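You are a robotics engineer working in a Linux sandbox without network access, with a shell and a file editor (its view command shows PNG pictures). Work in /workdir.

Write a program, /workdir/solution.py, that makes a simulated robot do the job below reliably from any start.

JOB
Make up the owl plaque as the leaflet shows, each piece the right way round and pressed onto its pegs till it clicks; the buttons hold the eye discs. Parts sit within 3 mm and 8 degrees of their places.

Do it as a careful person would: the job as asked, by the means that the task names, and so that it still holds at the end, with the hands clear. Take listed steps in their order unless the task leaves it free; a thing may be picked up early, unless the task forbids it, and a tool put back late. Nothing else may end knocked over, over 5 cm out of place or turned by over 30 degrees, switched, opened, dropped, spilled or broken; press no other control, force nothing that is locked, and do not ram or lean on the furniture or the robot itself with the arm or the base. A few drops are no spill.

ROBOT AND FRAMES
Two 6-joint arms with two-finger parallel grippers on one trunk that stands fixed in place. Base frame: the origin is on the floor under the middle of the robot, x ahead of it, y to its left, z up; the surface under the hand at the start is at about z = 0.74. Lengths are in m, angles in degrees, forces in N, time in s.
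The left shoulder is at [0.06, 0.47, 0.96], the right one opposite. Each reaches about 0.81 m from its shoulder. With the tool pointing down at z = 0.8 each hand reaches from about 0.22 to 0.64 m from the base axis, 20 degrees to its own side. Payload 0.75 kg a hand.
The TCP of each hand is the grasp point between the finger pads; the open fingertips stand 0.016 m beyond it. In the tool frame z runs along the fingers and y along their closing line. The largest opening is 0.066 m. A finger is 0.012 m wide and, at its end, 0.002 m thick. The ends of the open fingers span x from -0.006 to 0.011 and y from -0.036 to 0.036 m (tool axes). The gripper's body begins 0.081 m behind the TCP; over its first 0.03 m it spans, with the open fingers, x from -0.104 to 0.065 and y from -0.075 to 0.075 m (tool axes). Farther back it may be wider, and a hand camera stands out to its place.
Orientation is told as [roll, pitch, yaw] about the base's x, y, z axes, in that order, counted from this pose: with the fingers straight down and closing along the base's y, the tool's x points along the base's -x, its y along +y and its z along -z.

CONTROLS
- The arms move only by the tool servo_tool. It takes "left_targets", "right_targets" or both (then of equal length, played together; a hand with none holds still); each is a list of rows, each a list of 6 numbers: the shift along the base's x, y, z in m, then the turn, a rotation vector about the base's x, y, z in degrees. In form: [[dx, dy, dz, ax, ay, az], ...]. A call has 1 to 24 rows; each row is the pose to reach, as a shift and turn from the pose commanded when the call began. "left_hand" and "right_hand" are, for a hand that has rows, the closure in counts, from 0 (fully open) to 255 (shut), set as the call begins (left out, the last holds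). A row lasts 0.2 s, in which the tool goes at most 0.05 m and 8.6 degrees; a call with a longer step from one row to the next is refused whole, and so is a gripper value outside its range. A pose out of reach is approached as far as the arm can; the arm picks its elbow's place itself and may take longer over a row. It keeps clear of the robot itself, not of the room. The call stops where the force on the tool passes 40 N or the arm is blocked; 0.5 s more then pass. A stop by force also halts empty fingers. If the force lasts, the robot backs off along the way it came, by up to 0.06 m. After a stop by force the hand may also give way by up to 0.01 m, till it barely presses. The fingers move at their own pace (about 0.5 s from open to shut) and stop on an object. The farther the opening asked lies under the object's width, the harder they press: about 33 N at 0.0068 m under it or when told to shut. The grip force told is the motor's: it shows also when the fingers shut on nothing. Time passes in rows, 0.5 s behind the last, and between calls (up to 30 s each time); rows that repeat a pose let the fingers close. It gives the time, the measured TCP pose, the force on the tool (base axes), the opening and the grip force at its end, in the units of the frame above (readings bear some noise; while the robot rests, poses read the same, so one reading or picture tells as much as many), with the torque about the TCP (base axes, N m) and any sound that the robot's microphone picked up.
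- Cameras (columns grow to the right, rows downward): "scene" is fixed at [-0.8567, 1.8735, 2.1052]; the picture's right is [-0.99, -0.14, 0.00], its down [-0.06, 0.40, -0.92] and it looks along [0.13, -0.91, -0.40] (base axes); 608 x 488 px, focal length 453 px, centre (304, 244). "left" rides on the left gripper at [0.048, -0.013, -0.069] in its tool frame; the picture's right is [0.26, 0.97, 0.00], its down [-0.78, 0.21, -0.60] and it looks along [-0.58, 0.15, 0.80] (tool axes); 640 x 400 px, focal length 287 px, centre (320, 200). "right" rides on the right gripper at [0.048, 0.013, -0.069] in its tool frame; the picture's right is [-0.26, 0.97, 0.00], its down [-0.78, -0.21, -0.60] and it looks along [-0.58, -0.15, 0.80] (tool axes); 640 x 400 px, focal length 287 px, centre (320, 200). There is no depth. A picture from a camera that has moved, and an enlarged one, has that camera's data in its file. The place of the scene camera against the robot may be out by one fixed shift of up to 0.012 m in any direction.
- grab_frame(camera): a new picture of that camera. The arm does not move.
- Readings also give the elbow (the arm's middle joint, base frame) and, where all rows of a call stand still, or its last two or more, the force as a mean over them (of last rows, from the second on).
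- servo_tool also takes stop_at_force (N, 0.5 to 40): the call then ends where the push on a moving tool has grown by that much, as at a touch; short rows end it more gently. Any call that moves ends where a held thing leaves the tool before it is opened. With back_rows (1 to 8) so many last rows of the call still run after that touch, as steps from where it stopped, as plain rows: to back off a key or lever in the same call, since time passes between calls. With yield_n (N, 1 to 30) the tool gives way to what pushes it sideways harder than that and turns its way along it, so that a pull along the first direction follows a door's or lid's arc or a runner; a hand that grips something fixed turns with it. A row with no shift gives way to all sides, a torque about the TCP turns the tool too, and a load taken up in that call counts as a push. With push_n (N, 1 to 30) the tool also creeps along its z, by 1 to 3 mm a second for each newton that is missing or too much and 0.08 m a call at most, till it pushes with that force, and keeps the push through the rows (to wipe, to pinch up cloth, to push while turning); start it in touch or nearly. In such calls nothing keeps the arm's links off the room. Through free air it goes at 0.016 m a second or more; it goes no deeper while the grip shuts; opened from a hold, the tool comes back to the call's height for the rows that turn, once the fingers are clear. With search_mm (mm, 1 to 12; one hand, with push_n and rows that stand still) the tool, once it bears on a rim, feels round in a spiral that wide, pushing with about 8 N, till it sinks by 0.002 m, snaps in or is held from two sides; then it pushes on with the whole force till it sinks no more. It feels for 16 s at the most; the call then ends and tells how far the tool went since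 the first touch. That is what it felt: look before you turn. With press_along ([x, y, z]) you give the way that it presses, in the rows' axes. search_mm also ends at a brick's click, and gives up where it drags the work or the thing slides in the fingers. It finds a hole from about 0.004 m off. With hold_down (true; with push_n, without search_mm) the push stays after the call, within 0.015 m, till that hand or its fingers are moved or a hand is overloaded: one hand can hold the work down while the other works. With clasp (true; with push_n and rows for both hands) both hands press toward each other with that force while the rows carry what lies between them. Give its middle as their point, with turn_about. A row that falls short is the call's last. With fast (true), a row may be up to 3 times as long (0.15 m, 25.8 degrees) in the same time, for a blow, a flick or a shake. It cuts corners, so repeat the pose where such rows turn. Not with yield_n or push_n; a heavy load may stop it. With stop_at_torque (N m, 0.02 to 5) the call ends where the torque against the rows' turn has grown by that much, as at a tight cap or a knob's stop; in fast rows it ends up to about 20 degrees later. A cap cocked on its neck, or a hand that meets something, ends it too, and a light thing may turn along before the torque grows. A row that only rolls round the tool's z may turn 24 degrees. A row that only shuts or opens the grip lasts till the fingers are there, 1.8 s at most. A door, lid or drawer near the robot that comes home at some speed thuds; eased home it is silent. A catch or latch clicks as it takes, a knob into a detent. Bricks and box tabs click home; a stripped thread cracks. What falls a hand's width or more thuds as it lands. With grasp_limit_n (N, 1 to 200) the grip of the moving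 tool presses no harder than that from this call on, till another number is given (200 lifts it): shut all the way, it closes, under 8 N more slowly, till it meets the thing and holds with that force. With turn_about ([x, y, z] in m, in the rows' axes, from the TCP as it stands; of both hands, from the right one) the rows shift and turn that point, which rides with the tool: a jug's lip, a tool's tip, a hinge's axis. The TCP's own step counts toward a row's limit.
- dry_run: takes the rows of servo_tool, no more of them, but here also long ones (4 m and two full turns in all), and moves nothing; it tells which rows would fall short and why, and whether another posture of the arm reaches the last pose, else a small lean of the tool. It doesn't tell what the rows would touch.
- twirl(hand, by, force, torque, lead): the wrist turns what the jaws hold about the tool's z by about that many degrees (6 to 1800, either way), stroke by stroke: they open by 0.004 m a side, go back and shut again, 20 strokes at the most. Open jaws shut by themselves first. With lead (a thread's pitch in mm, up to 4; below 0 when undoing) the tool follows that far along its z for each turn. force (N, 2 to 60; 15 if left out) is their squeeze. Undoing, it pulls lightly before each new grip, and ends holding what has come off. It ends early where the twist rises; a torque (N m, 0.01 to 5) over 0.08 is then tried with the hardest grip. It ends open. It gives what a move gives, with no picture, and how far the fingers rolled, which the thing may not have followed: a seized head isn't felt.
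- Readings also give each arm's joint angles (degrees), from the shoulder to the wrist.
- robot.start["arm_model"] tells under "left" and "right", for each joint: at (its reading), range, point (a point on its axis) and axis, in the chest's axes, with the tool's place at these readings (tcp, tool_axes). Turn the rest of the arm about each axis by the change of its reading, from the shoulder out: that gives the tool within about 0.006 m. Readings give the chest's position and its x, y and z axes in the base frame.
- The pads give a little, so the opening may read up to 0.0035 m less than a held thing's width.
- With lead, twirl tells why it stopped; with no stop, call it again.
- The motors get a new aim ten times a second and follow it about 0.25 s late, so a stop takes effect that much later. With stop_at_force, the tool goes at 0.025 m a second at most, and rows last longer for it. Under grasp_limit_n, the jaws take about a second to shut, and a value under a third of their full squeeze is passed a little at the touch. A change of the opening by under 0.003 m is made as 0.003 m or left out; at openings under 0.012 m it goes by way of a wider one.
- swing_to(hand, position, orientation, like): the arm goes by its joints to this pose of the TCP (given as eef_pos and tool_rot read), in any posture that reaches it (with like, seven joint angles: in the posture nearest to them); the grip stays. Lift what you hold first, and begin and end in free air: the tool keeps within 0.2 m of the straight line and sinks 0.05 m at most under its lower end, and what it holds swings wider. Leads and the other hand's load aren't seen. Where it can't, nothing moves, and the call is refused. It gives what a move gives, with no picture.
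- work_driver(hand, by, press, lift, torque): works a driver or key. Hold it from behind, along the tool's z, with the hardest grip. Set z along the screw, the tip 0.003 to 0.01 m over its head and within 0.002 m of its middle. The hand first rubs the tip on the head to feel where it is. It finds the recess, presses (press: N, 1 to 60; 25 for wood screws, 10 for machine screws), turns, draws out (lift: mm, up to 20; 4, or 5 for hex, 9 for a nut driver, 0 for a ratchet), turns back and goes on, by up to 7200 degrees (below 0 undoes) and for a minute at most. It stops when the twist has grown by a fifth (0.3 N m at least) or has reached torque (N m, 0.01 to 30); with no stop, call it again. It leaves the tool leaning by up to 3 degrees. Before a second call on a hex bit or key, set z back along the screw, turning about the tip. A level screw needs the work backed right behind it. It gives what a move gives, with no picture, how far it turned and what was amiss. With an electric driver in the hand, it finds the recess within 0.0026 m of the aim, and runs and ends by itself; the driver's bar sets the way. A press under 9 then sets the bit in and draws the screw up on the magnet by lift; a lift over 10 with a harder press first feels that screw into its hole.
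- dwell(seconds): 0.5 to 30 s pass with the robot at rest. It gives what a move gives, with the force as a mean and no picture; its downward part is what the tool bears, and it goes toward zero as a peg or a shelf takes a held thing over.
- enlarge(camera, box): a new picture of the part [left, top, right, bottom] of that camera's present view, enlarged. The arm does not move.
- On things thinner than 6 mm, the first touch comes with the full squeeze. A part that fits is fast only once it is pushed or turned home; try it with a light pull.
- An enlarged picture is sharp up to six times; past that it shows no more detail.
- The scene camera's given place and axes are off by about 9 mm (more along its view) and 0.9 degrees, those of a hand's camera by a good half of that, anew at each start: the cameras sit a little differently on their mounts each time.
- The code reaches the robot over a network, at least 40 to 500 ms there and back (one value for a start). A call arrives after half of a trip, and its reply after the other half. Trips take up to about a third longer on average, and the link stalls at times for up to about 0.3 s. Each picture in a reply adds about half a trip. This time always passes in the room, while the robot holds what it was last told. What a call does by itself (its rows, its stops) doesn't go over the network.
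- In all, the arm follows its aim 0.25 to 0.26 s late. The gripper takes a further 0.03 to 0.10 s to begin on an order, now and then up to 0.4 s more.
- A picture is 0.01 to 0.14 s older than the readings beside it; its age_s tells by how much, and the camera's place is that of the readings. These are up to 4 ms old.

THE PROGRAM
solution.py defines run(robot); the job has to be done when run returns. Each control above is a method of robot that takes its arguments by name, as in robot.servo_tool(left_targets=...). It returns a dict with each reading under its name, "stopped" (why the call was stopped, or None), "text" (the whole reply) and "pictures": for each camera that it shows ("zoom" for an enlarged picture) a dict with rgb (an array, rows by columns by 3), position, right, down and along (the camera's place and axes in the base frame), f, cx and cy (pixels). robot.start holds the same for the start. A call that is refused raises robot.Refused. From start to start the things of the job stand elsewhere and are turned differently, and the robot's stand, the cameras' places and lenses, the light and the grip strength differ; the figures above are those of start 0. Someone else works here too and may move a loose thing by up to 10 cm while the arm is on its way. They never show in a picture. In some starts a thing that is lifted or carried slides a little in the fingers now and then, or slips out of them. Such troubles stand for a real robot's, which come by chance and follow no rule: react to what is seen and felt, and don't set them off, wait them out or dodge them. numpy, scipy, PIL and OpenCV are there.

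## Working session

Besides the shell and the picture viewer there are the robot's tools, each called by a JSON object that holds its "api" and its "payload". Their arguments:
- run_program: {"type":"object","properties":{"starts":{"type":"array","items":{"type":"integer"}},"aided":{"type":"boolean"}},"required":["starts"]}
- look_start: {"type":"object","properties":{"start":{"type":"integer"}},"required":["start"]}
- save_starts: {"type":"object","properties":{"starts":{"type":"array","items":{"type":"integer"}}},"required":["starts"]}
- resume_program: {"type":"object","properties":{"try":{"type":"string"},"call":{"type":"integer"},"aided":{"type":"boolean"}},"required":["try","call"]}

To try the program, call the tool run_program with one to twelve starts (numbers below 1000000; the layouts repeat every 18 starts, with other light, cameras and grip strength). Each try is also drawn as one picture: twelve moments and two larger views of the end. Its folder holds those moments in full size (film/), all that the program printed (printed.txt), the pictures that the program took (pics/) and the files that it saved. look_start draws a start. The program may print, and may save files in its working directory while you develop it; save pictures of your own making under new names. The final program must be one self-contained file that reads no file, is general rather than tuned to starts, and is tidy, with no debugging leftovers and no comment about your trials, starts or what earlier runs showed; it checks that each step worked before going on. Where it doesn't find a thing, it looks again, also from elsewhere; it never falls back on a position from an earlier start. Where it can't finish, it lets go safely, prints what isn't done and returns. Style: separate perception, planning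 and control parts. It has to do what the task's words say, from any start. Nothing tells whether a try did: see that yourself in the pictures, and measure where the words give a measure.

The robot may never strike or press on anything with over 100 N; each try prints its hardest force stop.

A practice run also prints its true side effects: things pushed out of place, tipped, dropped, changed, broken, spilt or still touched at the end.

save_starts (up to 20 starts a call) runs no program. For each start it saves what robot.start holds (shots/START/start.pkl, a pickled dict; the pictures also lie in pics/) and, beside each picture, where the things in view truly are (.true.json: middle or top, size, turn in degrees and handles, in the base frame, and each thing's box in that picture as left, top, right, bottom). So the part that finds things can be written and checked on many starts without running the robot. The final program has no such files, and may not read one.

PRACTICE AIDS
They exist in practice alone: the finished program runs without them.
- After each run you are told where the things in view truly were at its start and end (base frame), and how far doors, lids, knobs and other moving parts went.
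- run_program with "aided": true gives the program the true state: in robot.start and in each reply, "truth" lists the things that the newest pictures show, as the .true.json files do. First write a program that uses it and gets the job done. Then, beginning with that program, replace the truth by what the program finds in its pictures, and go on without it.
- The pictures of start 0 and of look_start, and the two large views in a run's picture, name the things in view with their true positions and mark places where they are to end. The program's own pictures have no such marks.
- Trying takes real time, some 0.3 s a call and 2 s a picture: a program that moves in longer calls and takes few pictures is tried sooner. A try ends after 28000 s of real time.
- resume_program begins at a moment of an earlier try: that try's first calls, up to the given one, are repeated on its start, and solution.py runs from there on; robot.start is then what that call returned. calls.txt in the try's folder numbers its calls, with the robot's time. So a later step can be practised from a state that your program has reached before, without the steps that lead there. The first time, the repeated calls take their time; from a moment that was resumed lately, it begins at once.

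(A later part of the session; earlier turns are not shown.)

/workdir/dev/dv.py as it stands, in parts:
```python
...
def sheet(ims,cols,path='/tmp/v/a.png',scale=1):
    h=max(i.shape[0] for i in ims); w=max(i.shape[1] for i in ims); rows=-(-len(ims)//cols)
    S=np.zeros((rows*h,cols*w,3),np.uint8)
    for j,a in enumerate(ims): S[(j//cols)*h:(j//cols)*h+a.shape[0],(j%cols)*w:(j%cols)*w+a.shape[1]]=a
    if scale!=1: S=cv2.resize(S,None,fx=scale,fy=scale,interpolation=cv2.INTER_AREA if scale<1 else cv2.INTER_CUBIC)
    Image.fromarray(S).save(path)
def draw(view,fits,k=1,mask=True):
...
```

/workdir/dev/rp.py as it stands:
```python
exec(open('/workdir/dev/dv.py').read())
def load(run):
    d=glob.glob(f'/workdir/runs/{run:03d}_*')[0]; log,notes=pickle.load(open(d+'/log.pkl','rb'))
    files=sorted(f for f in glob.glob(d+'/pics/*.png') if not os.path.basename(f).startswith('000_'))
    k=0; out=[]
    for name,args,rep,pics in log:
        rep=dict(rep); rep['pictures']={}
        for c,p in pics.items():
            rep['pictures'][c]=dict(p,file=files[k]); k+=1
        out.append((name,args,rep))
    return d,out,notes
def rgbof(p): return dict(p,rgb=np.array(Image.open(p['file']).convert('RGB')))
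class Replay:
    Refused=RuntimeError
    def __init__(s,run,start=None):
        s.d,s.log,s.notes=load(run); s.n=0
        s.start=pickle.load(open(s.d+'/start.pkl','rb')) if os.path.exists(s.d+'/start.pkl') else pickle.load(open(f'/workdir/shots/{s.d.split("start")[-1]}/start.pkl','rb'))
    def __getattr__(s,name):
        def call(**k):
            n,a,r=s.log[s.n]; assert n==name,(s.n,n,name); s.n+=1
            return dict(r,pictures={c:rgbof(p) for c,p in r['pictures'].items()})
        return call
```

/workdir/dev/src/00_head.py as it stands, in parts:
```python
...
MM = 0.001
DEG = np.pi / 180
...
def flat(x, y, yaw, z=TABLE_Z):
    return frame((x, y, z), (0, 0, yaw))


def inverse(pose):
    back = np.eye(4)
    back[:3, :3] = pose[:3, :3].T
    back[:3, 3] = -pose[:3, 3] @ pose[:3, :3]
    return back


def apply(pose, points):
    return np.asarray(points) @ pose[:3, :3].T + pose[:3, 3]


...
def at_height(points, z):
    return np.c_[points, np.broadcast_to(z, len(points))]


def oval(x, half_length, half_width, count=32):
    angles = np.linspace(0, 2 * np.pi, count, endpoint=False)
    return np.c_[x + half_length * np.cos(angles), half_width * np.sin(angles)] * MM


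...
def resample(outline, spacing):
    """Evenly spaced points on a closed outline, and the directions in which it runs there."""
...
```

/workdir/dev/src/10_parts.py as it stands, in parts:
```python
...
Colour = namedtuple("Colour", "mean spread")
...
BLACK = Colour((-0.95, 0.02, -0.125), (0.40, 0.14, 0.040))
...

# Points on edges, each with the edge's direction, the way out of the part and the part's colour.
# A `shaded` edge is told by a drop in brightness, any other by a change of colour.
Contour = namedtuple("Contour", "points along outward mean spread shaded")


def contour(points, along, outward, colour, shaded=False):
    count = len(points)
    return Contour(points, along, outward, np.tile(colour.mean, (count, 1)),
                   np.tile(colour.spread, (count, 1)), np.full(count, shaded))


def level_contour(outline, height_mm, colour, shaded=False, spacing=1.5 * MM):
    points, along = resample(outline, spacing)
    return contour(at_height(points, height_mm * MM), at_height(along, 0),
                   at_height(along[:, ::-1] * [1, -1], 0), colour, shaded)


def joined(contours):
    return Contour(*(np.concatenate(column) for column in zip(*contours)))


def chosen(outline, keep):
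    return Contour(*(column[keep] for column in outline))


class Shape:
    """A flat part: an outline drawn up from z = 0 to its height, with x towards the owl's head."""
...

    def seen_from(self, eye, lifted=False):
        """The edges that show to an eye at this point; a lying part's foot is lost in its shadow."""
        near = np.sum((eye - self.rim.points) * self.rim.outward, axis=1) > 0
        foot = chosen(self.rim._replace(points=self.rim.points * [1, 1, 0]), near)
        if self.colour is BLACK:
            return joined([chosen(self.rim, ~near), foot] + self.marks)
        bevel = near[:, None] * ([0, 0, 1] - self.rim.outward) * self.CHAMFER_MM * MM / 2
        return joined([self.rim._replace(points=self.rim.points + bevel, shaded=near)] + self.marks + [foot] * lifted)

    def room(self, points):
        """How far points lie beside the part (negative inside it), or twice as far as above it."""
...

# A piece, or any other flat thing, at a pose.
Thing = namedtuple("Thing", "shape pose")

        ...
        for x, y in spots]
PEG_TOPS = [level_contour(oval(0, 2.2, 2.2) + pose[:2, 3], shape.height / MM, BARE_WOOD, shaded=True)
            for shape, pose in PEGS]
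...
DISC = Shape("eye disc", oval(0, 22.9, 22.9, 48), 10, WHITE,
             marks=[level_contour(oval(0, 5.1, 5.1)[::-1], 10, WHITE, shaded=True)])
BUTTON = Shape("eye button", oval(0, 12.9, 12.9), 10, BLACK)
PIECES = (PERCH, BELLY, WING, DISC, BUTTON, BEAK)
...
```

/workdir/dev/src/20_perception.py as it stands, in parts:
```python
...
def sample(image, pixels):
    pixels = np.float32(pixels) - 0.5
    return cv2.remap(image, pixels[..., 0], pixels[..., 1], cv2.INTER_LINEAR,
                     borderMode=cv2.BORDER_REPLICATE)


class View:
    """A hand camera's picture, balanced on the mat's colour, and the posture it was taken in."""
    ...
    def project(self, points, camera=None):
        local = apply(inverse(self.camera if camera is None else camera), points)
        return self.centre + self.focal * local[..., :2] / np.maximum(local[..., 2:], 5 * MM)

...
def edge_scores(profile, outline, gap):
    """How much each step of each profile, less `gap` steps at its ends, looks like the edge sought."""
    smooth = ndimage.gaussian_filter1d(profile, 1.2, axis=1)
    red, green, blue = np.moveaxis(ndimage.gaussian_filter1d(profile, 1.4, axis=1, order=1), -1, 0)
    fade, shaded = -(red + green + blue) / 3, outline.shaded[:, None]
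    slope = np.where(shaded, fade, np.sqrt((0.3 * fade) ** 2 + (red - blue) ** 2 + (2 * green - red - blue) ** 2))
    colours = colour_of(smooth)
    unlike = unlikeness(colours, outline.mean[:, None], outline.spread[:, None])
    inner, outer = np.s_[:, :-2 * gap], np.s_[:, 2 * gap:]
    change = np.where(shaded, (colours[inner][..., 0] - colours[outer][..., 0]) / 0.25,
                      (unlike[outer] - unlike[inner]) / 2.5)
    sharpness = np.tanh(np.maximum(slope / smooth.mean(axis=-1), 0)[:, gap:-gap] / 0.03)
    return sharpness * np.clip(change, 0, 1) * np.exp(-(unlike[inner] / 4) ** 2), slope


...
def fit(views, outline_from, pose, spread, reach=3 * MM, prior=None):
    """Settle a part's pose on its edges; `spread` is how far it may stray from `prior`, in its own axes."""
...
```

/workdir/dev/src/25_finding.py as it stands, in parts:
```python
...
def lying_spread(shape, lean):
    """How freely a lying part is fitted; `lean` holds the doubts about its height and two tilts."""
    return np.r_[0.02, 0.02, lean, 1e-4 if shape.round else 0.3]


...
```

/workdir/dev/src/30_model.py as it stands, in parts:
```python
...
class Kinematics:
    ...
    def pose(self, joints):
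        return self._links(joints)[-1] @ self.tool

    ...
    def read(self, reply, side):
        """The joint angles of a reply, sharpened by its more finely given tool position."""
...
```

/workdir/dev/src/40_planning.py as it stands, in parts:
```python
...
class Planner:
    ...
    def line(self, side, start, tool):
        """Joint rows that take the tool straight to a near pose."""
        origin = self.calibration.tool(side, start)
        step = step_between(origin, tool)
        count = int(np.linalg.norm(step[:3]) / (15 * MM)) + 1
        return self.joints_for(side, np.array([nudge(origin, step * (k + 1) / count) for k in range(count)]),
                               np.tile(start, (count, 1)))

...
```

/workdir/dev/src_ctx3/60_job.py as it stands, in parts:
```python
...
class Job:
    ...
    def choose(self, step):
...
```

View /tmp/v/a.png

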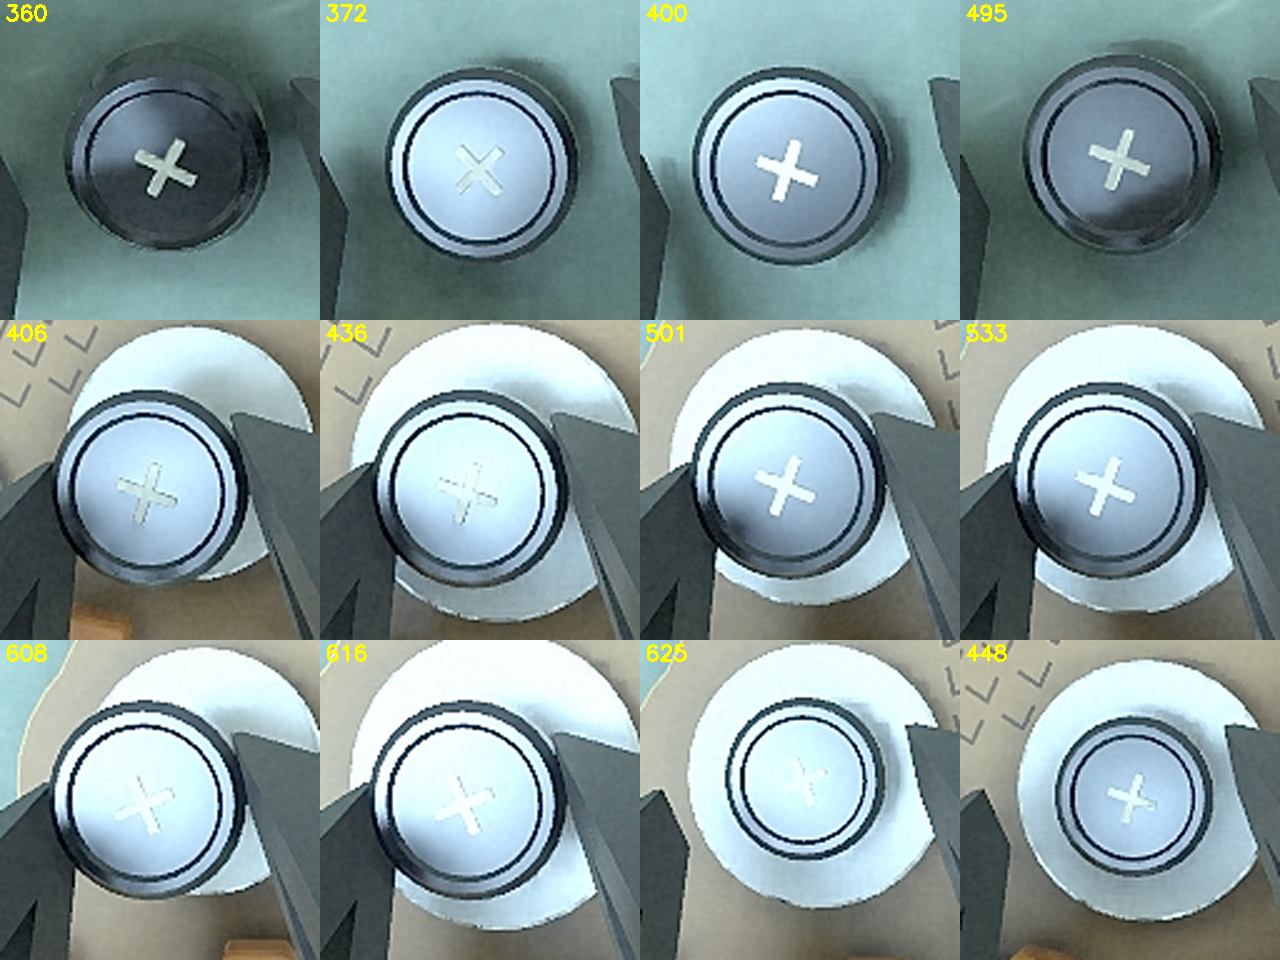

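```bash
cd /workdir; awk -F'[][]' '$2>=496 && $2<=584' runs/021_start3/printed.txt | cut -c1-150
```

```text
[496] grip 0 -> 0.0248 33.6
[497] steer left [ 0.05 -0.78  1.79 -0.2   0.1  -0.21] droop [ 0.13 -1.84  0.28 -0.03 -0.19  0.18]
[498] go left [ 1.69 -2.24  0.34  0.01 -0.18 -0.2 ] droop [-0.05 -2.04  0.76 -0.25 -0.38  0.32]
[499] held True [-0.68 -0.26  0.14 -0.06 -0.1   0.  ] 
[499] board True (0.3745 0.0124 0.7400 yaw -0.5 tilt 0.0) seen 0.26 agr 0.95 tipz 51.5
[500] steer left [-1.63  2.1  -1.81 -0.2   0.25  0.09] droop [ 0.03 -1.77  0.4  -0.19 -0.1   0.32]
[501] held True [-0.68 -0.24  0.12 -0.08 -0.12  0.  ] 
[501] board True (0.3745 0.0125 0.7400 yaw -0.5 tilt 0.0) seen 0.26 agr 0.97 tipz 40.2
[505] steer left [-0.13  1.72  1.28  0.25 -0.23  0.12] droop [ 0.03 -1.77  0.4   0.02 -0.13  0.18]
[506] steer left [-1.38  1.12 -0.66  0.09  0.18  0.28] droop [ 0.03 -1.77  0.4   0.02 -0.13  0.18]
[507] steer left [-0.27 -0.63 -0.93 -0.18  0.15 -0.08] droop [ 0.03 -1.77  0.4   0.02 -0.13  0.18]
[508] steer left [-0.75 -1.15 -3.11 -0.47  0.09 -0.1 ] droop [ 0.03 -1.77  0.4   0.02 -0.13  0.18]
[508] sink to 7.1 off [-0.75 -1.15 -7.11 -0.47  0.09 -0.1 ] F [0.9 1.5 2. ]
[509] steer left [ 0.63  2.33  5.99  0.63 -0.41  0.06] droop [ 0.03 -2.05  0.4   0.02 -0.22  0.18]
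[510] held True [-0.68 -0.27  0.12 -0.06 -0.13  0.  ] 
[510] board True (0.3741 0.0120 0.7400 yaw -0.6 tilt 0.0) seen 0.24 agr 0.96 tipz 30.3
[511] steer left [-0.8   0.7   0.81  0.11  0.05 -0.01] droop [ 0.03 -2.09  0.41  0.05 -0.22  0.2 ]
[512] steer left [-1.04  0.38 -1.48 -0.01  0.12 -0.03] droop [ 0.03 -2.09  0.41  0.05 -0.22  0.2 ]
[513] steer left [-0.95  0.7  -1.87 -0.13  0.25  0.05] droop [ 0.03 -2.09  0.41  0.05 -0.22  0.2 ]
[514] steer left [-1.02  0.29 -3.13 -0.35  0.33 -0.  ] droop [ 0.03 -2.09  0.41  0.05 -0.22  0.2 ]
[514] sink to 7.1 off [-1.02  0.29 -7.13 -0.35  0.33 -0.  ] F [ 0.4 -1.2  1.9]
[515] steer left [ 0.58  2.5   2.05  0.32 -0.22  0.17] droop [ 0.03 -2.05  0.16  0.06 -0.21  0.18]
[516] held True [-0.67 -0.25  0.13 -0.08 -0.12  0.  ] 
[516] board True (0.3740 0.0122 0.7400 yaw -0.6 tilt 0.0) seen 0.25 agr 0.97 tipz 34.4
[520] steer left [-0.14  0.88 -0.38  0.08 -0.06 -0.13] droop [ 0.03 -1.52 -0.31  0.04  0.22  0.21]
[521] steer left [-0.54  0.5  -1.2   0.08 -0.06 -0.13] droop [ 0.03 -1.52 -0.31  0.04  0.22  0.21]
[522] steer left [-1.14 -0.39 -2.35 -0.19  0.16 -0.2 ] droop [ 0.03 -1.52 -0.31  0.04  0.22  0.21]
[523] steer left [-1.3  -0.45 -2.55 -0.27  0.22 -0.12] droop [ 0.03 -1.52 -0.31  0.04  0.22  0.21]
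[524] steer left [-1.53 -0.64 -4.54 -0.33  0.27 -0.13] droop [ 0.03 -1.52 -0.31  0.04  0.22  0.21]
[524] sink to 6.5 off [-1.53 -0.64 -6.54 -0.33  0.27 -0.13] F [1.1 0.8 3.8]
[525] steer left [-0.29  1.47  3.68  0.22 -0.24  0.3 ] droop [ 0.03 -1.64 -0.31  0.04  0.21  0.16]
[526] held True [-0.69 -0.29  0.1  -0.06 -0.13  0.  ] 
[526] board True (0.3738 0.0119 0.7400 yaw -0.6 tilt 0.0) seen 0.25 agr 0.97 tipz 33.0
[527] steer left [-0.95  0.76 -0.46 -0.    0.06  0.25] droop [ 0.03 -1.62 -0.33  0.1   0.21  0.15]
[528] steer left [-0.2   0.91 -0.02  0.01 -0.25  0.32] droop [ 0.03 -1.62 -0.33  0.1   0.21  0.15]
[529] steer left [-1.23  0.27 -1.55 -0.1   0.14  0.15] droop [ 0.03 -1.62 -0.33  0.1   0.21  0.15]
[530] steer left [-1.2   0.15 -2.58 -0.   -0.02  0.2 ] droop [ 0.03 -1.62 -0.33  0.1   0.21  0.15]
[531] steer left [-1.88 -1.25 -4.72 -0.36  0.24 -0.13] droop [ 0.03 -1.62 -0.33  0.1   0.21  0.15]
[531] sink to 6.7 off [-1.88 -1.25 -6.72 -0.36  0.24 -0.13] F [0.7 1.3 3.6]
[532] steer left [-1.92  0.54  2.14  0.04  0.05 -0.02] droop [ 0.03 -1.75 -0.27  0.1   0.25  0.15]
[533] held True [-0.67 -0.24  0.13 -0.08 -0.12  0.  ] 
[533] board True (0.3743 0.0124 0.7400 yaw -0.6 tilt 0.0) seen 0.25 agr 0.97 tipz 34.7
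[537] steer left [-1.43 -0.39 -1.83 -0.16  0.35  0.23] droop [ 0.05 -1.72 -0.21  0.36 -0.06 -0.01]
[538] steer left [ 0.62 -2.37 -3.23 -0.64 -0.09 -0.33] droop [ 0.05 -1.72 -0.21  0.36 -0.06 -0.01]
[538] sink to 11.2 off [  0.62  -2.37 -11.23  -0.64  -0.09  -0.33] F [0.7 0.8 2.6]
[539] steer left [-0.65  0.73  0.9   0.1  -0.24 -0.09] droop [ 0.09 -1.72 -0.14  0.25 -0.15  0.21]
[540] held True [-0.68 -0.26  0.12 -0.06 -0.13  0.  ] 
[540] board True (0.3743 0.0125 0.7400 yaw -0.6 tilt 0.0) seen 0.25 agr 0.97 tipz 35.7
[544] steer left [-1.08 -0.28 -0.97 -0.35 -0.02  0.19] droop [ 0.09 -1.72 -0.19  0.25 -0.01  0.18]
[545] steer left [-0.42  0.81 -1.81 -0.1  -0.16  0.18] droop [ 0.09 -1.72 -0.19  0.25 -0.01  0.18]
[546] steer left [ 0.08  0.62 -1.25 -0.05 -0.26  0.04] droop [ 0.09 -1.72 -0.19  0.25 -0.01  0.18]
[547] steer left [-0.17  0.   -2.83 -0.11 -0.21  0.02] droop [ 0.09 -1.72 -0.19  0.25 -0.01  0.18]
[548] steer left [-1.2  -1.36 -4.76 -0.57  0.    0.23] droop [ 0.09 -1.72 -0.19  0.25 -0.01  0.18]
[548] sink to 6.8 off [-1.2  -1.36 -6.76 -0.57  0.    0.23] F [-0.1 -0.2  4.7]
[549] steer left [ 0.23 -0.16  1.59 -0.06 -0.07  0.21] droop [ 0.09 -1.79 -0.18  0.25  0.04  0.12]
[550] held True [-0.68 -0.28  0.11 -0.06 -0.12  0.  ] 
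[550] board True (0.3747 0.0128 0.7400 yaw -0.4 tilt 0.0) seen 0.25 agr 0.97 tipz 34.9
[551] steer left [ 0.76 -0.39 -1.43  0.03 -0.18  0.18] droop [ 0.09 -1.76 -0.12  0.25 -0.12  0.08]
[552] steer left [-0.83 -1.4  -3.03 -0.37  0.3   0.07] droop [ 0.09 -1.76 -0.12  0.25 -0.12  0.08]
[552] sink to 11.0 off [ -0.83  -1.4  -11.03  -0.37   0.3    0.07] F [0.7 2.8 2. ]
[553] steer left [ 0.05  1.23  1.73  0.13 -0.25  0.17] droop [ 0.09 -1.76 -0.14  0.2  -0.14  0.08]
[554] held True [-0.67 -0.25  0.13 -0.08 -0.12  0.  ] 
[554] board True (0.3749 0.0132 0.7400 yaw -0.4 tilt 0.0) seen 0.25 agr 0.97 tipz 34.9
[555] steer left [-0.57  0.39 -1.78 -0.05 -0.02 -0.07] droop [ 0.09 -1.72 -0.16  0.17 -0.16  0.11]
[556] steer left [-0.68 -0.05 -2.1  -0.15 -0.01 -0.1 ] droop [ 0.09 -1.72 -0.16  0.17 -0.16  0.11]
[557] steer left [-0.42  0.14 -1.63 -0.   -0.05 -0.11] droop [ 0.09 -1.72 -0.16  0.17 -0.16  0.11]
[558] steer left [-0.59 -0.39 -2.79 -0.19 -0.01 -0.06] droop [ 0.09 -1.72 -0.16  0.17 -0.16  0.11]
[559] steer left [-0.83 -0.66 -4.78 -0.25  0.09 -0.05] droop [ 0.09 -1.72 -0.16  0.17 -0.16  0.11]
[559] sink to 6.8 off [-0.83 -0.66 -6.78 -0.25  0.09 -0.05] F [-4.4 -6.8  6.8]
[560] steer left [-0.24  0.62  3.37  0.2   0.06  0.11] droop [ 0.09 -1.85 -0.16  0.28 -0.09 -0.  ]
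[561] held True [-0.67 -0.26  0.12 -0.08 -0.12  0.  ] 
[561] board True (0.3752 0.0133 0.7400 yaw -0.4 tilt 0.0) seen 0.25 agr 0.97 tipz 33.4
[562] steer left [-0.59 -0.01  0.9   0.05  0.05  0.19] droop [ 0.09 -1.92 -0.08  0.33 -0.11 -0.09]
[563] steer left [ 0.14 -0.81 -0.7  -0.26 -0.13 -0.07] droop [ 0.09 -1.92 -0.08  0.33 -0.11 -0.09]
[564] steer left [ 0.51 -0.81 -1.71 -0.33 -0.17 -0.02] droop [ 0.09 -1.92 -0.08  0.33 -0.11 -0.09]
[565] steer left [-0.59 -1.13 -4.05 -0.49  0.14  0.13] droop [ 0.09 -1.92 -0.08  0.33 -0.11 -0.09]
[565] sink to 8.0 off [-0.59 -1.13 -8.05 -0.49  0.14  0.13] F [-5.4 -7.7  2.8]
[566] steer left [ 2.48  1.22  4.81  0.11 -0.42 -0.33] droop [ 0.09 -1.92 -0.53  0.15  0.17  0.1 ]
[567] held True [-0.67 -0.31  0.13 -0.03 -0.11  0.  ] 
[567] board True (0.3751 0.0132 0.7400 yaw -0.4 tilt 0.0) seen 0.24 agr 0.96 tipz 31.8
[571] steer left [-0.99  0.91 -2.09  0.22  0.13  0.27] droop [ 0.08 -1.88 -0.53  0.02 -0.22  0.12]
[572] steer left [-0.7   0.17 -3.49  0.03  0.    0.34] droop [ 0.08 -1.88 -0.53  0.02 -0.22  0.12]
[572] sink to 11.5 off [ -0.7    0.17 -11.49   0.03   0.     0.34] F [-4.6 -7.6  2.8]
[573] steer left [-1.16  0.16 -0.65 -0.3  -0.16  0.08] droop [ 0.08 -1.87 -0.53 -0.15 -0.22  0.23]
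[574] held True [-0.69 -0.27  0.11 -0.07 -0.13  0.  ] 
[574] board True (0.3751 0.0135 0.7400 yaw -0.4 tilt 0.0) seen 0.25 agr 0.97 tipz 37.8
[578] steer left [-1.44 -0.01 -0.42  0.06  0.2   0.1 ] droop [ 0.1  -1.5  -0.29  0.02 -0.1   0.19]
[579] steer left [-0.36  0.82  1.03 -0.12  0.06  0.24] droop [ 0.1  -1.5  -0.29  0.02 -0.1   0.19]
[580] steer left [ 0.15  0.47 -0.65 -0.12  0.01 -0.06] droop [ 0.1  -1.5  -0.29  0.02 -0.1   0.19]
[581] steer left [-0.47 -0.5  -2.63 -0.2   0.09 -0.06] droop [ 0.1  -1.5  -0.29  0.02 -0.1   0.19]
[582] steer left [-1.85 -1.92 -4.6  -0.39  0.22 -0.02] droop [ 0.1  -1.5  -0.29  0.02 -0.1   0.19]
[582] sink to 6.6 off [-1.85 -1.92 -6.6  -0.39  0.22 -0.02] F [-4.7 -6.7  6.3]
[583] steer left [-0.85 -0.65  4.27  0.03  0.08 -0.19] droop [ 0.1  -1.88 -0.17  0.02  0.02  0.25]
[584] steer left [-0.71  0.44  1.76  0.17 -0.3   0.09] droop [ 0.1  -2.03  0.01 -0.08 -0.17  0.33]
```

```bash
cd /workdir; cat > /tmp/z2.py <<'E'
exec(open('/workdir/dev/rp.py').read())
d,log,notes=load(21)
ims=[]
for m,name,cam,f in notes:
    if name=='piece' and m>350:
        p=rgbof(next(iter(log[m-1][2]['pictures'].values()))); im=np.log(np.float32(p['rgb']).mean(-1)+8)
        def proj(P): loc=apply(inverse(cam),P); return np.array([p['cx'],p['cy']])+p['f']*loc[...,:2]/loc[...,2:]
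        ang=np.linspace(0,2*np.pi,72,endpoint=False); rs=np.arange(7,16,.05)*MM
        def polar(c): return sample(im,proj(np.stack([c[0]+rs*np.cos(ang)[:,None],c[1]+rs*np.sin(ang)[:,None],np.full((72,len(rs)),.75)],-1)))
        c0=f[0][:2,3]; best=None
        for dx in np.arange(-3,3,.15):
            for dy in np.arange(-3,3,.15):
                c=c0+np.array([dx,dy])*MM; pr=polar(c).mean(0); v=ndimage.gaussian_filter1d(pr,5,order=2)[20:85]
                if best is None or v.max()>best[0]: best=v.max(),c,rs[20+v.argmax()],pr
        v,c,r,pr=best; g=ndimage.gaussian_filter1d(pr,3,order=1)
        eye=cam[:3,3]-np.r_[c,.75]
        print(m,'ring r %.2f'%(r/MM),'centre-fit',(c-c0)/MM,'fit z %.2f'%((f[0][2,3]-.74)/MM),'dist %.0f'%(np.linalg.norm(eye)/MM),'view angle %.0f'%np.degrees(np.arccos(eye[2]/np.linalg.norm(eye))),'drop at %.2f rise at %.2f'%(rs[80+g[80:110].argmin()]/MM,rs[100+g[100:].argmax()]/MM),'c',c*1000)
        a=polar(c); ims.append(np.dstack([np.uint8(np.clip((a-2.5)*85,0,255))]*3))
sheet(ims,3,scale=2)
E
python /tmp/z2.py
```

```text
353 ring r 9.90 centre-fit [ 0.75 -0.15] fit z -0.94 dist 141 view angle 16 drop at 11.90 rise at 12.75 c [ 533.6 -142.5]
356 ring r 10.00 centre-fit [ 1.8  -0.45] fit z -4.31 dist 108 view angle 20 drop at 11.25 rise at 12.60 c [ 533.02 -142.53]
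364 ring r 9.95 centre-fit [-0.15  0.15] fit z 1.82 dist 145 view angle 6 drop at 11.80 rise at 13.00 c [528.64 -37.99]
369 ring r 10.00 centre-fit [0.   0.15] fit z 1.04 dist 108 view angle 11 drop at 11.85 rise at 13.15 c [528.28 -37.69]
384 ring r 9.95 centre-fit [ 0.9 -0.3] fit z -1.49 dist 138 view angle 16 drop at 12.00 rise at 12.80 c [ 533.08 -142.59]
387 ring r 9.95 centre-fit [ 1.35 -0.6 ] fit z -4.12 dist 106 view angle 20 drop at 12.20 rise at 12.85 c [ 533.02 -142.68]
389 ring r 11.10 centre-fit [-0.3 -0.6] fit z -0.51 dist 158 view angle 57 drop at 12.45 rise at 12.00 c [526.24 -30.44]
395 ring r 9.90 centre-fit [0.15 0.3 ] fit z -0.36 dist 143 view angle 8 drop at 11.70 rise at 12.95 c [528.27 -38.31]
397 ring r 10.00 centre-fit [0.  0.3] fit z 0.01 dist 109 view angle 10 drop at 11.80 rise at 12.90 c [528.08 -38.2 ]
400 ring r 10.00 centre-fit [0.  0.3] fit z -0.00 dist 95 view angle 12 drop at 11.85 rise at 12.90 c [527.95 -38.42]
490 ring r 9.90 centre-fit [-0.3  -0.15] fit z -2.19 dist 142 view angle 7 drop at 12.15 rise at 13.00 c [ 532.99 -142.8 ]
492 ring r 9.90 centre-fit [-0.15  0.3 ] fit z -0.82 dist 110 view angle 9 drop at 12.30 rise at 13.05 c [ 533.25 -142.63]
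495 ring r 10.10 centre-fit [-0.45  0.  ] fit z 0.18 dist 95 view angle 10 drop at 11.95 rise at 13.25 c [ 533.36 -142.04]
597 ring r 9.90 centre-fit [-0.15 -0.15] fit z 0.92 dist 141 view angle 8 drop at 11.75 rise at 12.95 c [440.6  -99.69]
599 ring r 9.95 centre-fit [ 0.45 -0.15] fit z -2.35 dist 109 view angle 10 drop at 11.70 rise at 13.00 c [440.45 -99.76]
602 ring r 9.95 centre-fit [0.45 0.  ] fit z -1.02 dist 94 view angle 12 drop at 11.75 rise at 13.10 c [440.98 -99.47]
```

View /tmp/v/a.png

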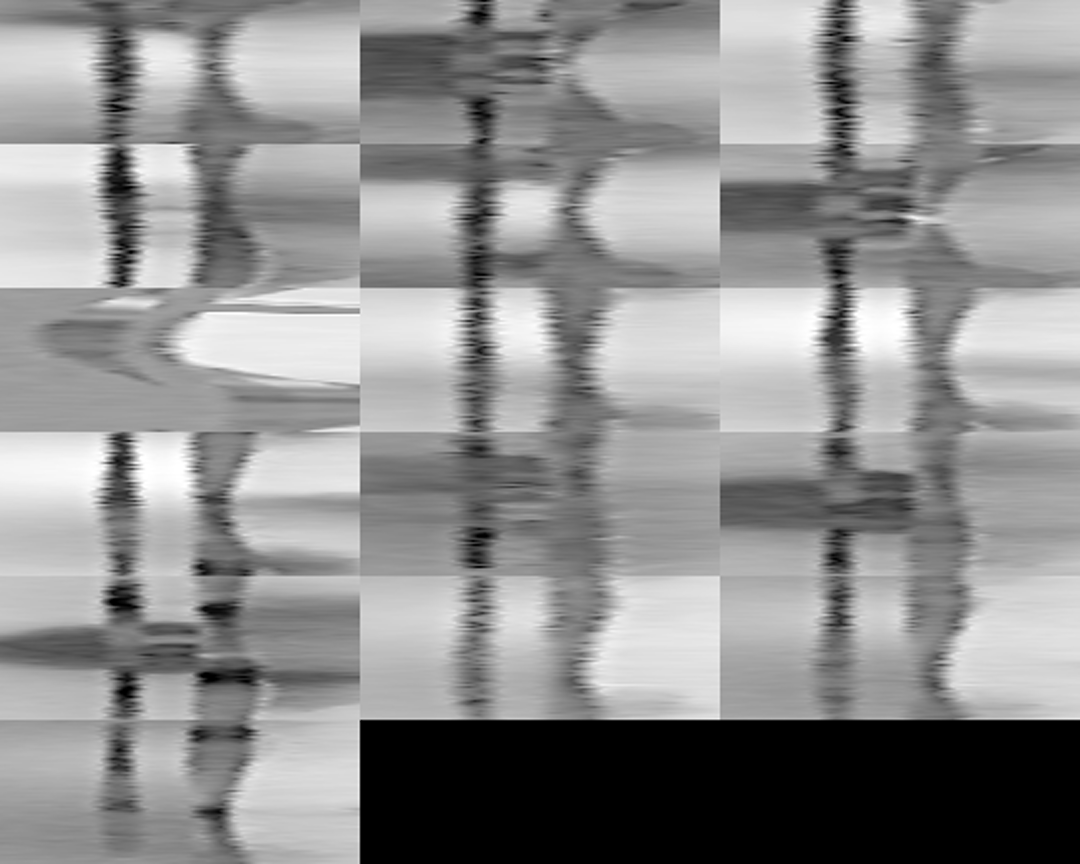

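```bash
cd /workdir; cp -r dev/src dev/src_run21; python - <<'E'
import re
def sub(f,a,b):
    s=open(f).read(); assert s.count(a)==1,(f,a,s.count(a)); open(f,'w').write(s.replace(a,b))
f='dev/src/10_parts.py'
sub(f,'''# Points on edges, each with the edge's direction, the way out of the part and the part's colour.
# A `shaded` edge is told by a drop in brightness, any other by a change of colour.
Contour = namedtuple("Contour", "points along outward mean spread shaded")


def contour(points, along, outward, colour, shaded=False):
    count = len(points)
    return Contour(points, along, outward, np.tile(colour.mean, (count, 1)),
                   np.tile(colour.spread, (count, 1)), np.full(count, shaded))


def level_contour(outline, height_mm, colour, shaded=False, spacing=1.5 * MM):
    points, along = resample(outline, spacing)
    return contour(at_height(points, height_mm * MM), at_height(along, 0),
                   at_height(along[:, ::-1] * [1, -1], 0), colour, shaded)
''','''# Points on edges, each with the edge's direction, the way out of the part, the part's colour and the
# kind of edge: a change of colour, a drop in brightness or a thin dark line.
Contour = namedtuple("Contour", "points along outward mean spread kind")
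TINT, SHADE, GROOVE = range(3)


def contour(points, along, outward, colour, kind=TINT):
    count = len(points)
    return Contour(points, along, outward, np.tile(colour.mean, (count, 1)),
                   np.tile(colour.spread, (count, 1)), np.full(count, kind))


def level_contour(outline, height_mm, colour, kind=TINT, spacing=1.5 * MM):
    points, along = resample(outline, spacing)
    return contour(at_height(points, height_mm * MM), at_height(along, 0),
                   at_height(along[:, ::-1] * [1, -1], 0), colour, kind)
''')
sub(f,'''        if self.colour is BLACK:
            return joined([chosen(self.rim, ~near), foot] + self.marks)
        bevel = near[:, None] * ([0, 0, 1] - self.rim.outward) * self.CHAMFER_MM * MM / 2
        return joined([self.rim._replace(points=self.rim.points + bevel, shaded=near)] + self.marks + [foot] * lifted)
''','''        bevel = near[:, None] * ([0, 0, 1] - self.rim.outward) * self.CHAMFER_MM * MM / 2
        rim = self.rim._replace(points=self.rim.points + bevel, kind=np.where(near, SHADE, TINT))
        return joined([rim] + self.marks + [foot] * lifted)
''')
sub(f,'''        near = np.sum((eye - self.rim.points) * self.rim.outward, axis=1) > 0
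        foot = chosen(self.rim._replace(points=self.rim.points * [1, 1, 0]), near)
''','''        near, foot = self._facing(eye)
''')
sub(f,'''    def seen_from(self, eye, lifted=False):
''','''    def _facing(self, eye):
        """Which of the rim's points lie on the side of an eye, and the foot below them."""
        near = np.sum((eye - self.rim.points) * self.rim.outward, axis=1) > 0
        return near, chosen(self.rim._replace(points=self.rim.points * [1, 1, 0]), near)

    def seen_from(self, eye, lifted=False):
''')
sub(f,'''# A piece, or any other flat thing, at a pose.
''','''class Button(Shape):
    """Black and glossy: from afar only its silhouette shows, from near the ring on its top is surer."""
    CHAMFER_MM = 1.2
    RING = level_contour(oval(0, 10, 10, 48), 10, GLOSS, GROOVE, spacing=MM)

    def seen_from(self, eye, lifted=False):
        near, foot = self._facing(eye)
        ring_shows = np.linalg.norm(eye) < 0.18 and np.linalg.norm(eye[:2]) < eye[2]
        return joined([chosen(self.rim, ~near), self.RING if ring_shows else foot])


# A piece, or any other flat thing, at a pose.
''')
sub(f,'''PAPER = ''','''GLOSS = Colour((-0.3, 0.0, -0.125), (1.50, 0.30, 0.080))
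PAPER = ''')
sub(f,"BARE_WOOD, shaded=True)","BARE_WOOD, SHADE)")
sub(f,"WHITE, shaded=True)","WHITE, SHADE)")
sub(f,'BUTTON = Shape("eye button", oval(0, 12.9, 12.9), 10, BLACK)','BUTTON = Button("eye button", oval(0, 13, 13, 48), 10, BLACK)')
f='dev/src/20_perception.py'
sub(f,'''    fade, shaded = -(red + green + blue) / 3, outline.shaded[:, None]
    slope = np.where(shaded, fade, np.sqrt((0.3 * fade) ** 2 + (red - blue) ** 2 + (2 * green - red - blue) ** 2))
''','''    fade, kind = -(red + green + blue) / 3, outline.kind[:, None]
    slope = np.choose(kind, [np.sqrt((0.3 * fade) ** 2 + (red - blue) ** 2 + (2 * green - red - blue) ** 2), fade,
                             -2 * np.gradient(fade, axis=1)])
''')
sub(f,'''    change = np.where(shaded, (colours[inner][..., 0] - colours[outer][..., 0]) / 0.25,
                      (unlike[outer] - unlike[inner]) / 2.5)
''','''    light = colours[..., 0]
    change = np.choose(kind, [(unlike[outer] - unlike[inner]) / 2.5, (light[inner] - light[outer]) / 0.25,
                              (np.minimum(light[inner], light[outer]) - light[:, gap:-gap]) / 0.15])
''')
E
cat > /tmp/z3.py <<'E'
exec(open('/workdir/dev/rp.py').read())
d,log,notes=load(21)
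class C:
    def __init__(s,cam): s.cam=cam
    def tool(s,*a): return s.cam
    def mount(s,*a): return np.eye(4)
ims=[]; rng=np.random.default_rng(0)
for m,name,cam,f in notes:
    if name=='piece' and m>350 and m!=389:
        p=rgbof(next(iter(log[m-1][2]['pictures'].values()))); v=View(p,'right',None,C(cam),np.float32([140,152,130]))
        out=[]
        for dx,dy in (0,0),(2,0),(-2,0),(0,2),(0,-2):
            P=flat(f[0][0,3]+dx*MM,f[0][1,3]+dy*MM,0)
            g=fit([v],BUTTON.seen_from,P,lying_spread(BUTTON,[1*MM,.3*DEG,.3*DEG])); out.append(np.r_[g.pose[:3,3]/MM,g.agreement])
            if dx==dy==0: g0=g
        out=np.array(out); print(m,out[0],'others',(out[1:,:2]-out[0,:2]).round(1).tolist(),out[1:,3])
        c=v.project(g0.pose[:3,3]).astype(int); ims.append(draw(v,[g0],2)[2*c[1]-110:2*c[1]+110,2*c[0]-110:2*c[0]+110])
sheet(ims,5)
E
python /tmp/z3.py
```

```text
353 [ 533.35 -142.46  739.56    0.89] others [[0.0, 0.0], [0.0, 0.0], [-0.0, 0.0], [0.0, -0.0]] [0.89 0.9  0.89 0.89]
356 [ 532.97 -142.62  739.59    0.61] others [[0.0, -0.0], [0.0, 0.0], [0.0, 0.0], [0.0, -0.0]] [0.61 0.61 0.61 0.61]
364 [528.7  -38.06 740.53   0.98] others [[0.0, 0.0], [0.0, 0.0], [0.0, 0.0], [0.0, -0.0]] [0.99 0.99 0.99 0.98]
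369 [528.31 -37.86 740.63   0.89] others [[0.0, -0.0], [0.0, 0.0], [-0.0, 0.0], [0.0, 0.0]] [0.89 0.89 0.89 0.89]
384 [ 533.01 -142.55  739.91    0.85] others [[0.0, 0.0], [-0.0, -0.0], [0.0, 0.0], [0.0, 0.0]] [0.86 0.83 0.86 0.86]
387 [ 532.78 -142.69  738.91    0.66] others [[0.0, -0.0], [-0.0, 0.0], [0.0, 0.0], [0.0, -0.0]] [0.66 0.65 0.65 0.66]
395 [528.2  -38.33 739.96   0.96] others [[-0.0, -0.0], [-0.0, -0.0], [-0.0, -0.0], [-0.0, -0.0]] [0.96 0.96 0.96 0.96]
397 [528.17 -38.27 740.4    0.96] others [[0.0, 0.0], [-0.0, 0.0], [0.0, 0.0], [0.0, 0.0]] [0.96 0.96 0.96 0.96]
400 [528.07 -38.43 740.56   0.93] others [[0.0, 0.0], [-0.0, 0.0], [0.0, 0.0], [-0.0, 0.0]] [0.93 0.93 0.93 0.93]
490 [ 532.92 -142.78  740.21    0.83] others [[0.0, 0.0], [0.0, 0.0], [-0.0, 0.0], [0.0, 0.0]] [0.83 0.84 0.83 0.84]
492 [ 533.16 -142.69  740.82    0.74] others [[0.0, 0.0], [-0.0, -0.0], [0.0, -0.0], [-0.0, 0.0]] [0.74 0.74 0.74 0.74]
495 [ 533.58 -142.1   740.41    0.73] others [[-0.0, 0.0], [0.0, 0.0], [0.0, 0.0], [-0.0, 0.0]] [0.72 0.72 0.72 0.72]
597 [440.64 -99.68 739.7    1.  ] others [[0.0, 0.0], [-0.0, -0.0], [0.0, -0.0], [-0.0, -0.0]] [1. 1. 1. 1.]
599 [440.45 -99.76 739.78   0.99] others [[-0.0, 0.0], [-0.0, 0.0], [-0.0, 0.0], [-0.0, -0.0]] [0.99 0.99 0.99 0.99]
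602 [441.02 -99.44 740.37   0.91] others [[0.0, 0.0], [0.0, 0.0], [0.0, -0.0], [0.0, -0.0]] [0.91 0.91 0.91 0.91]
```

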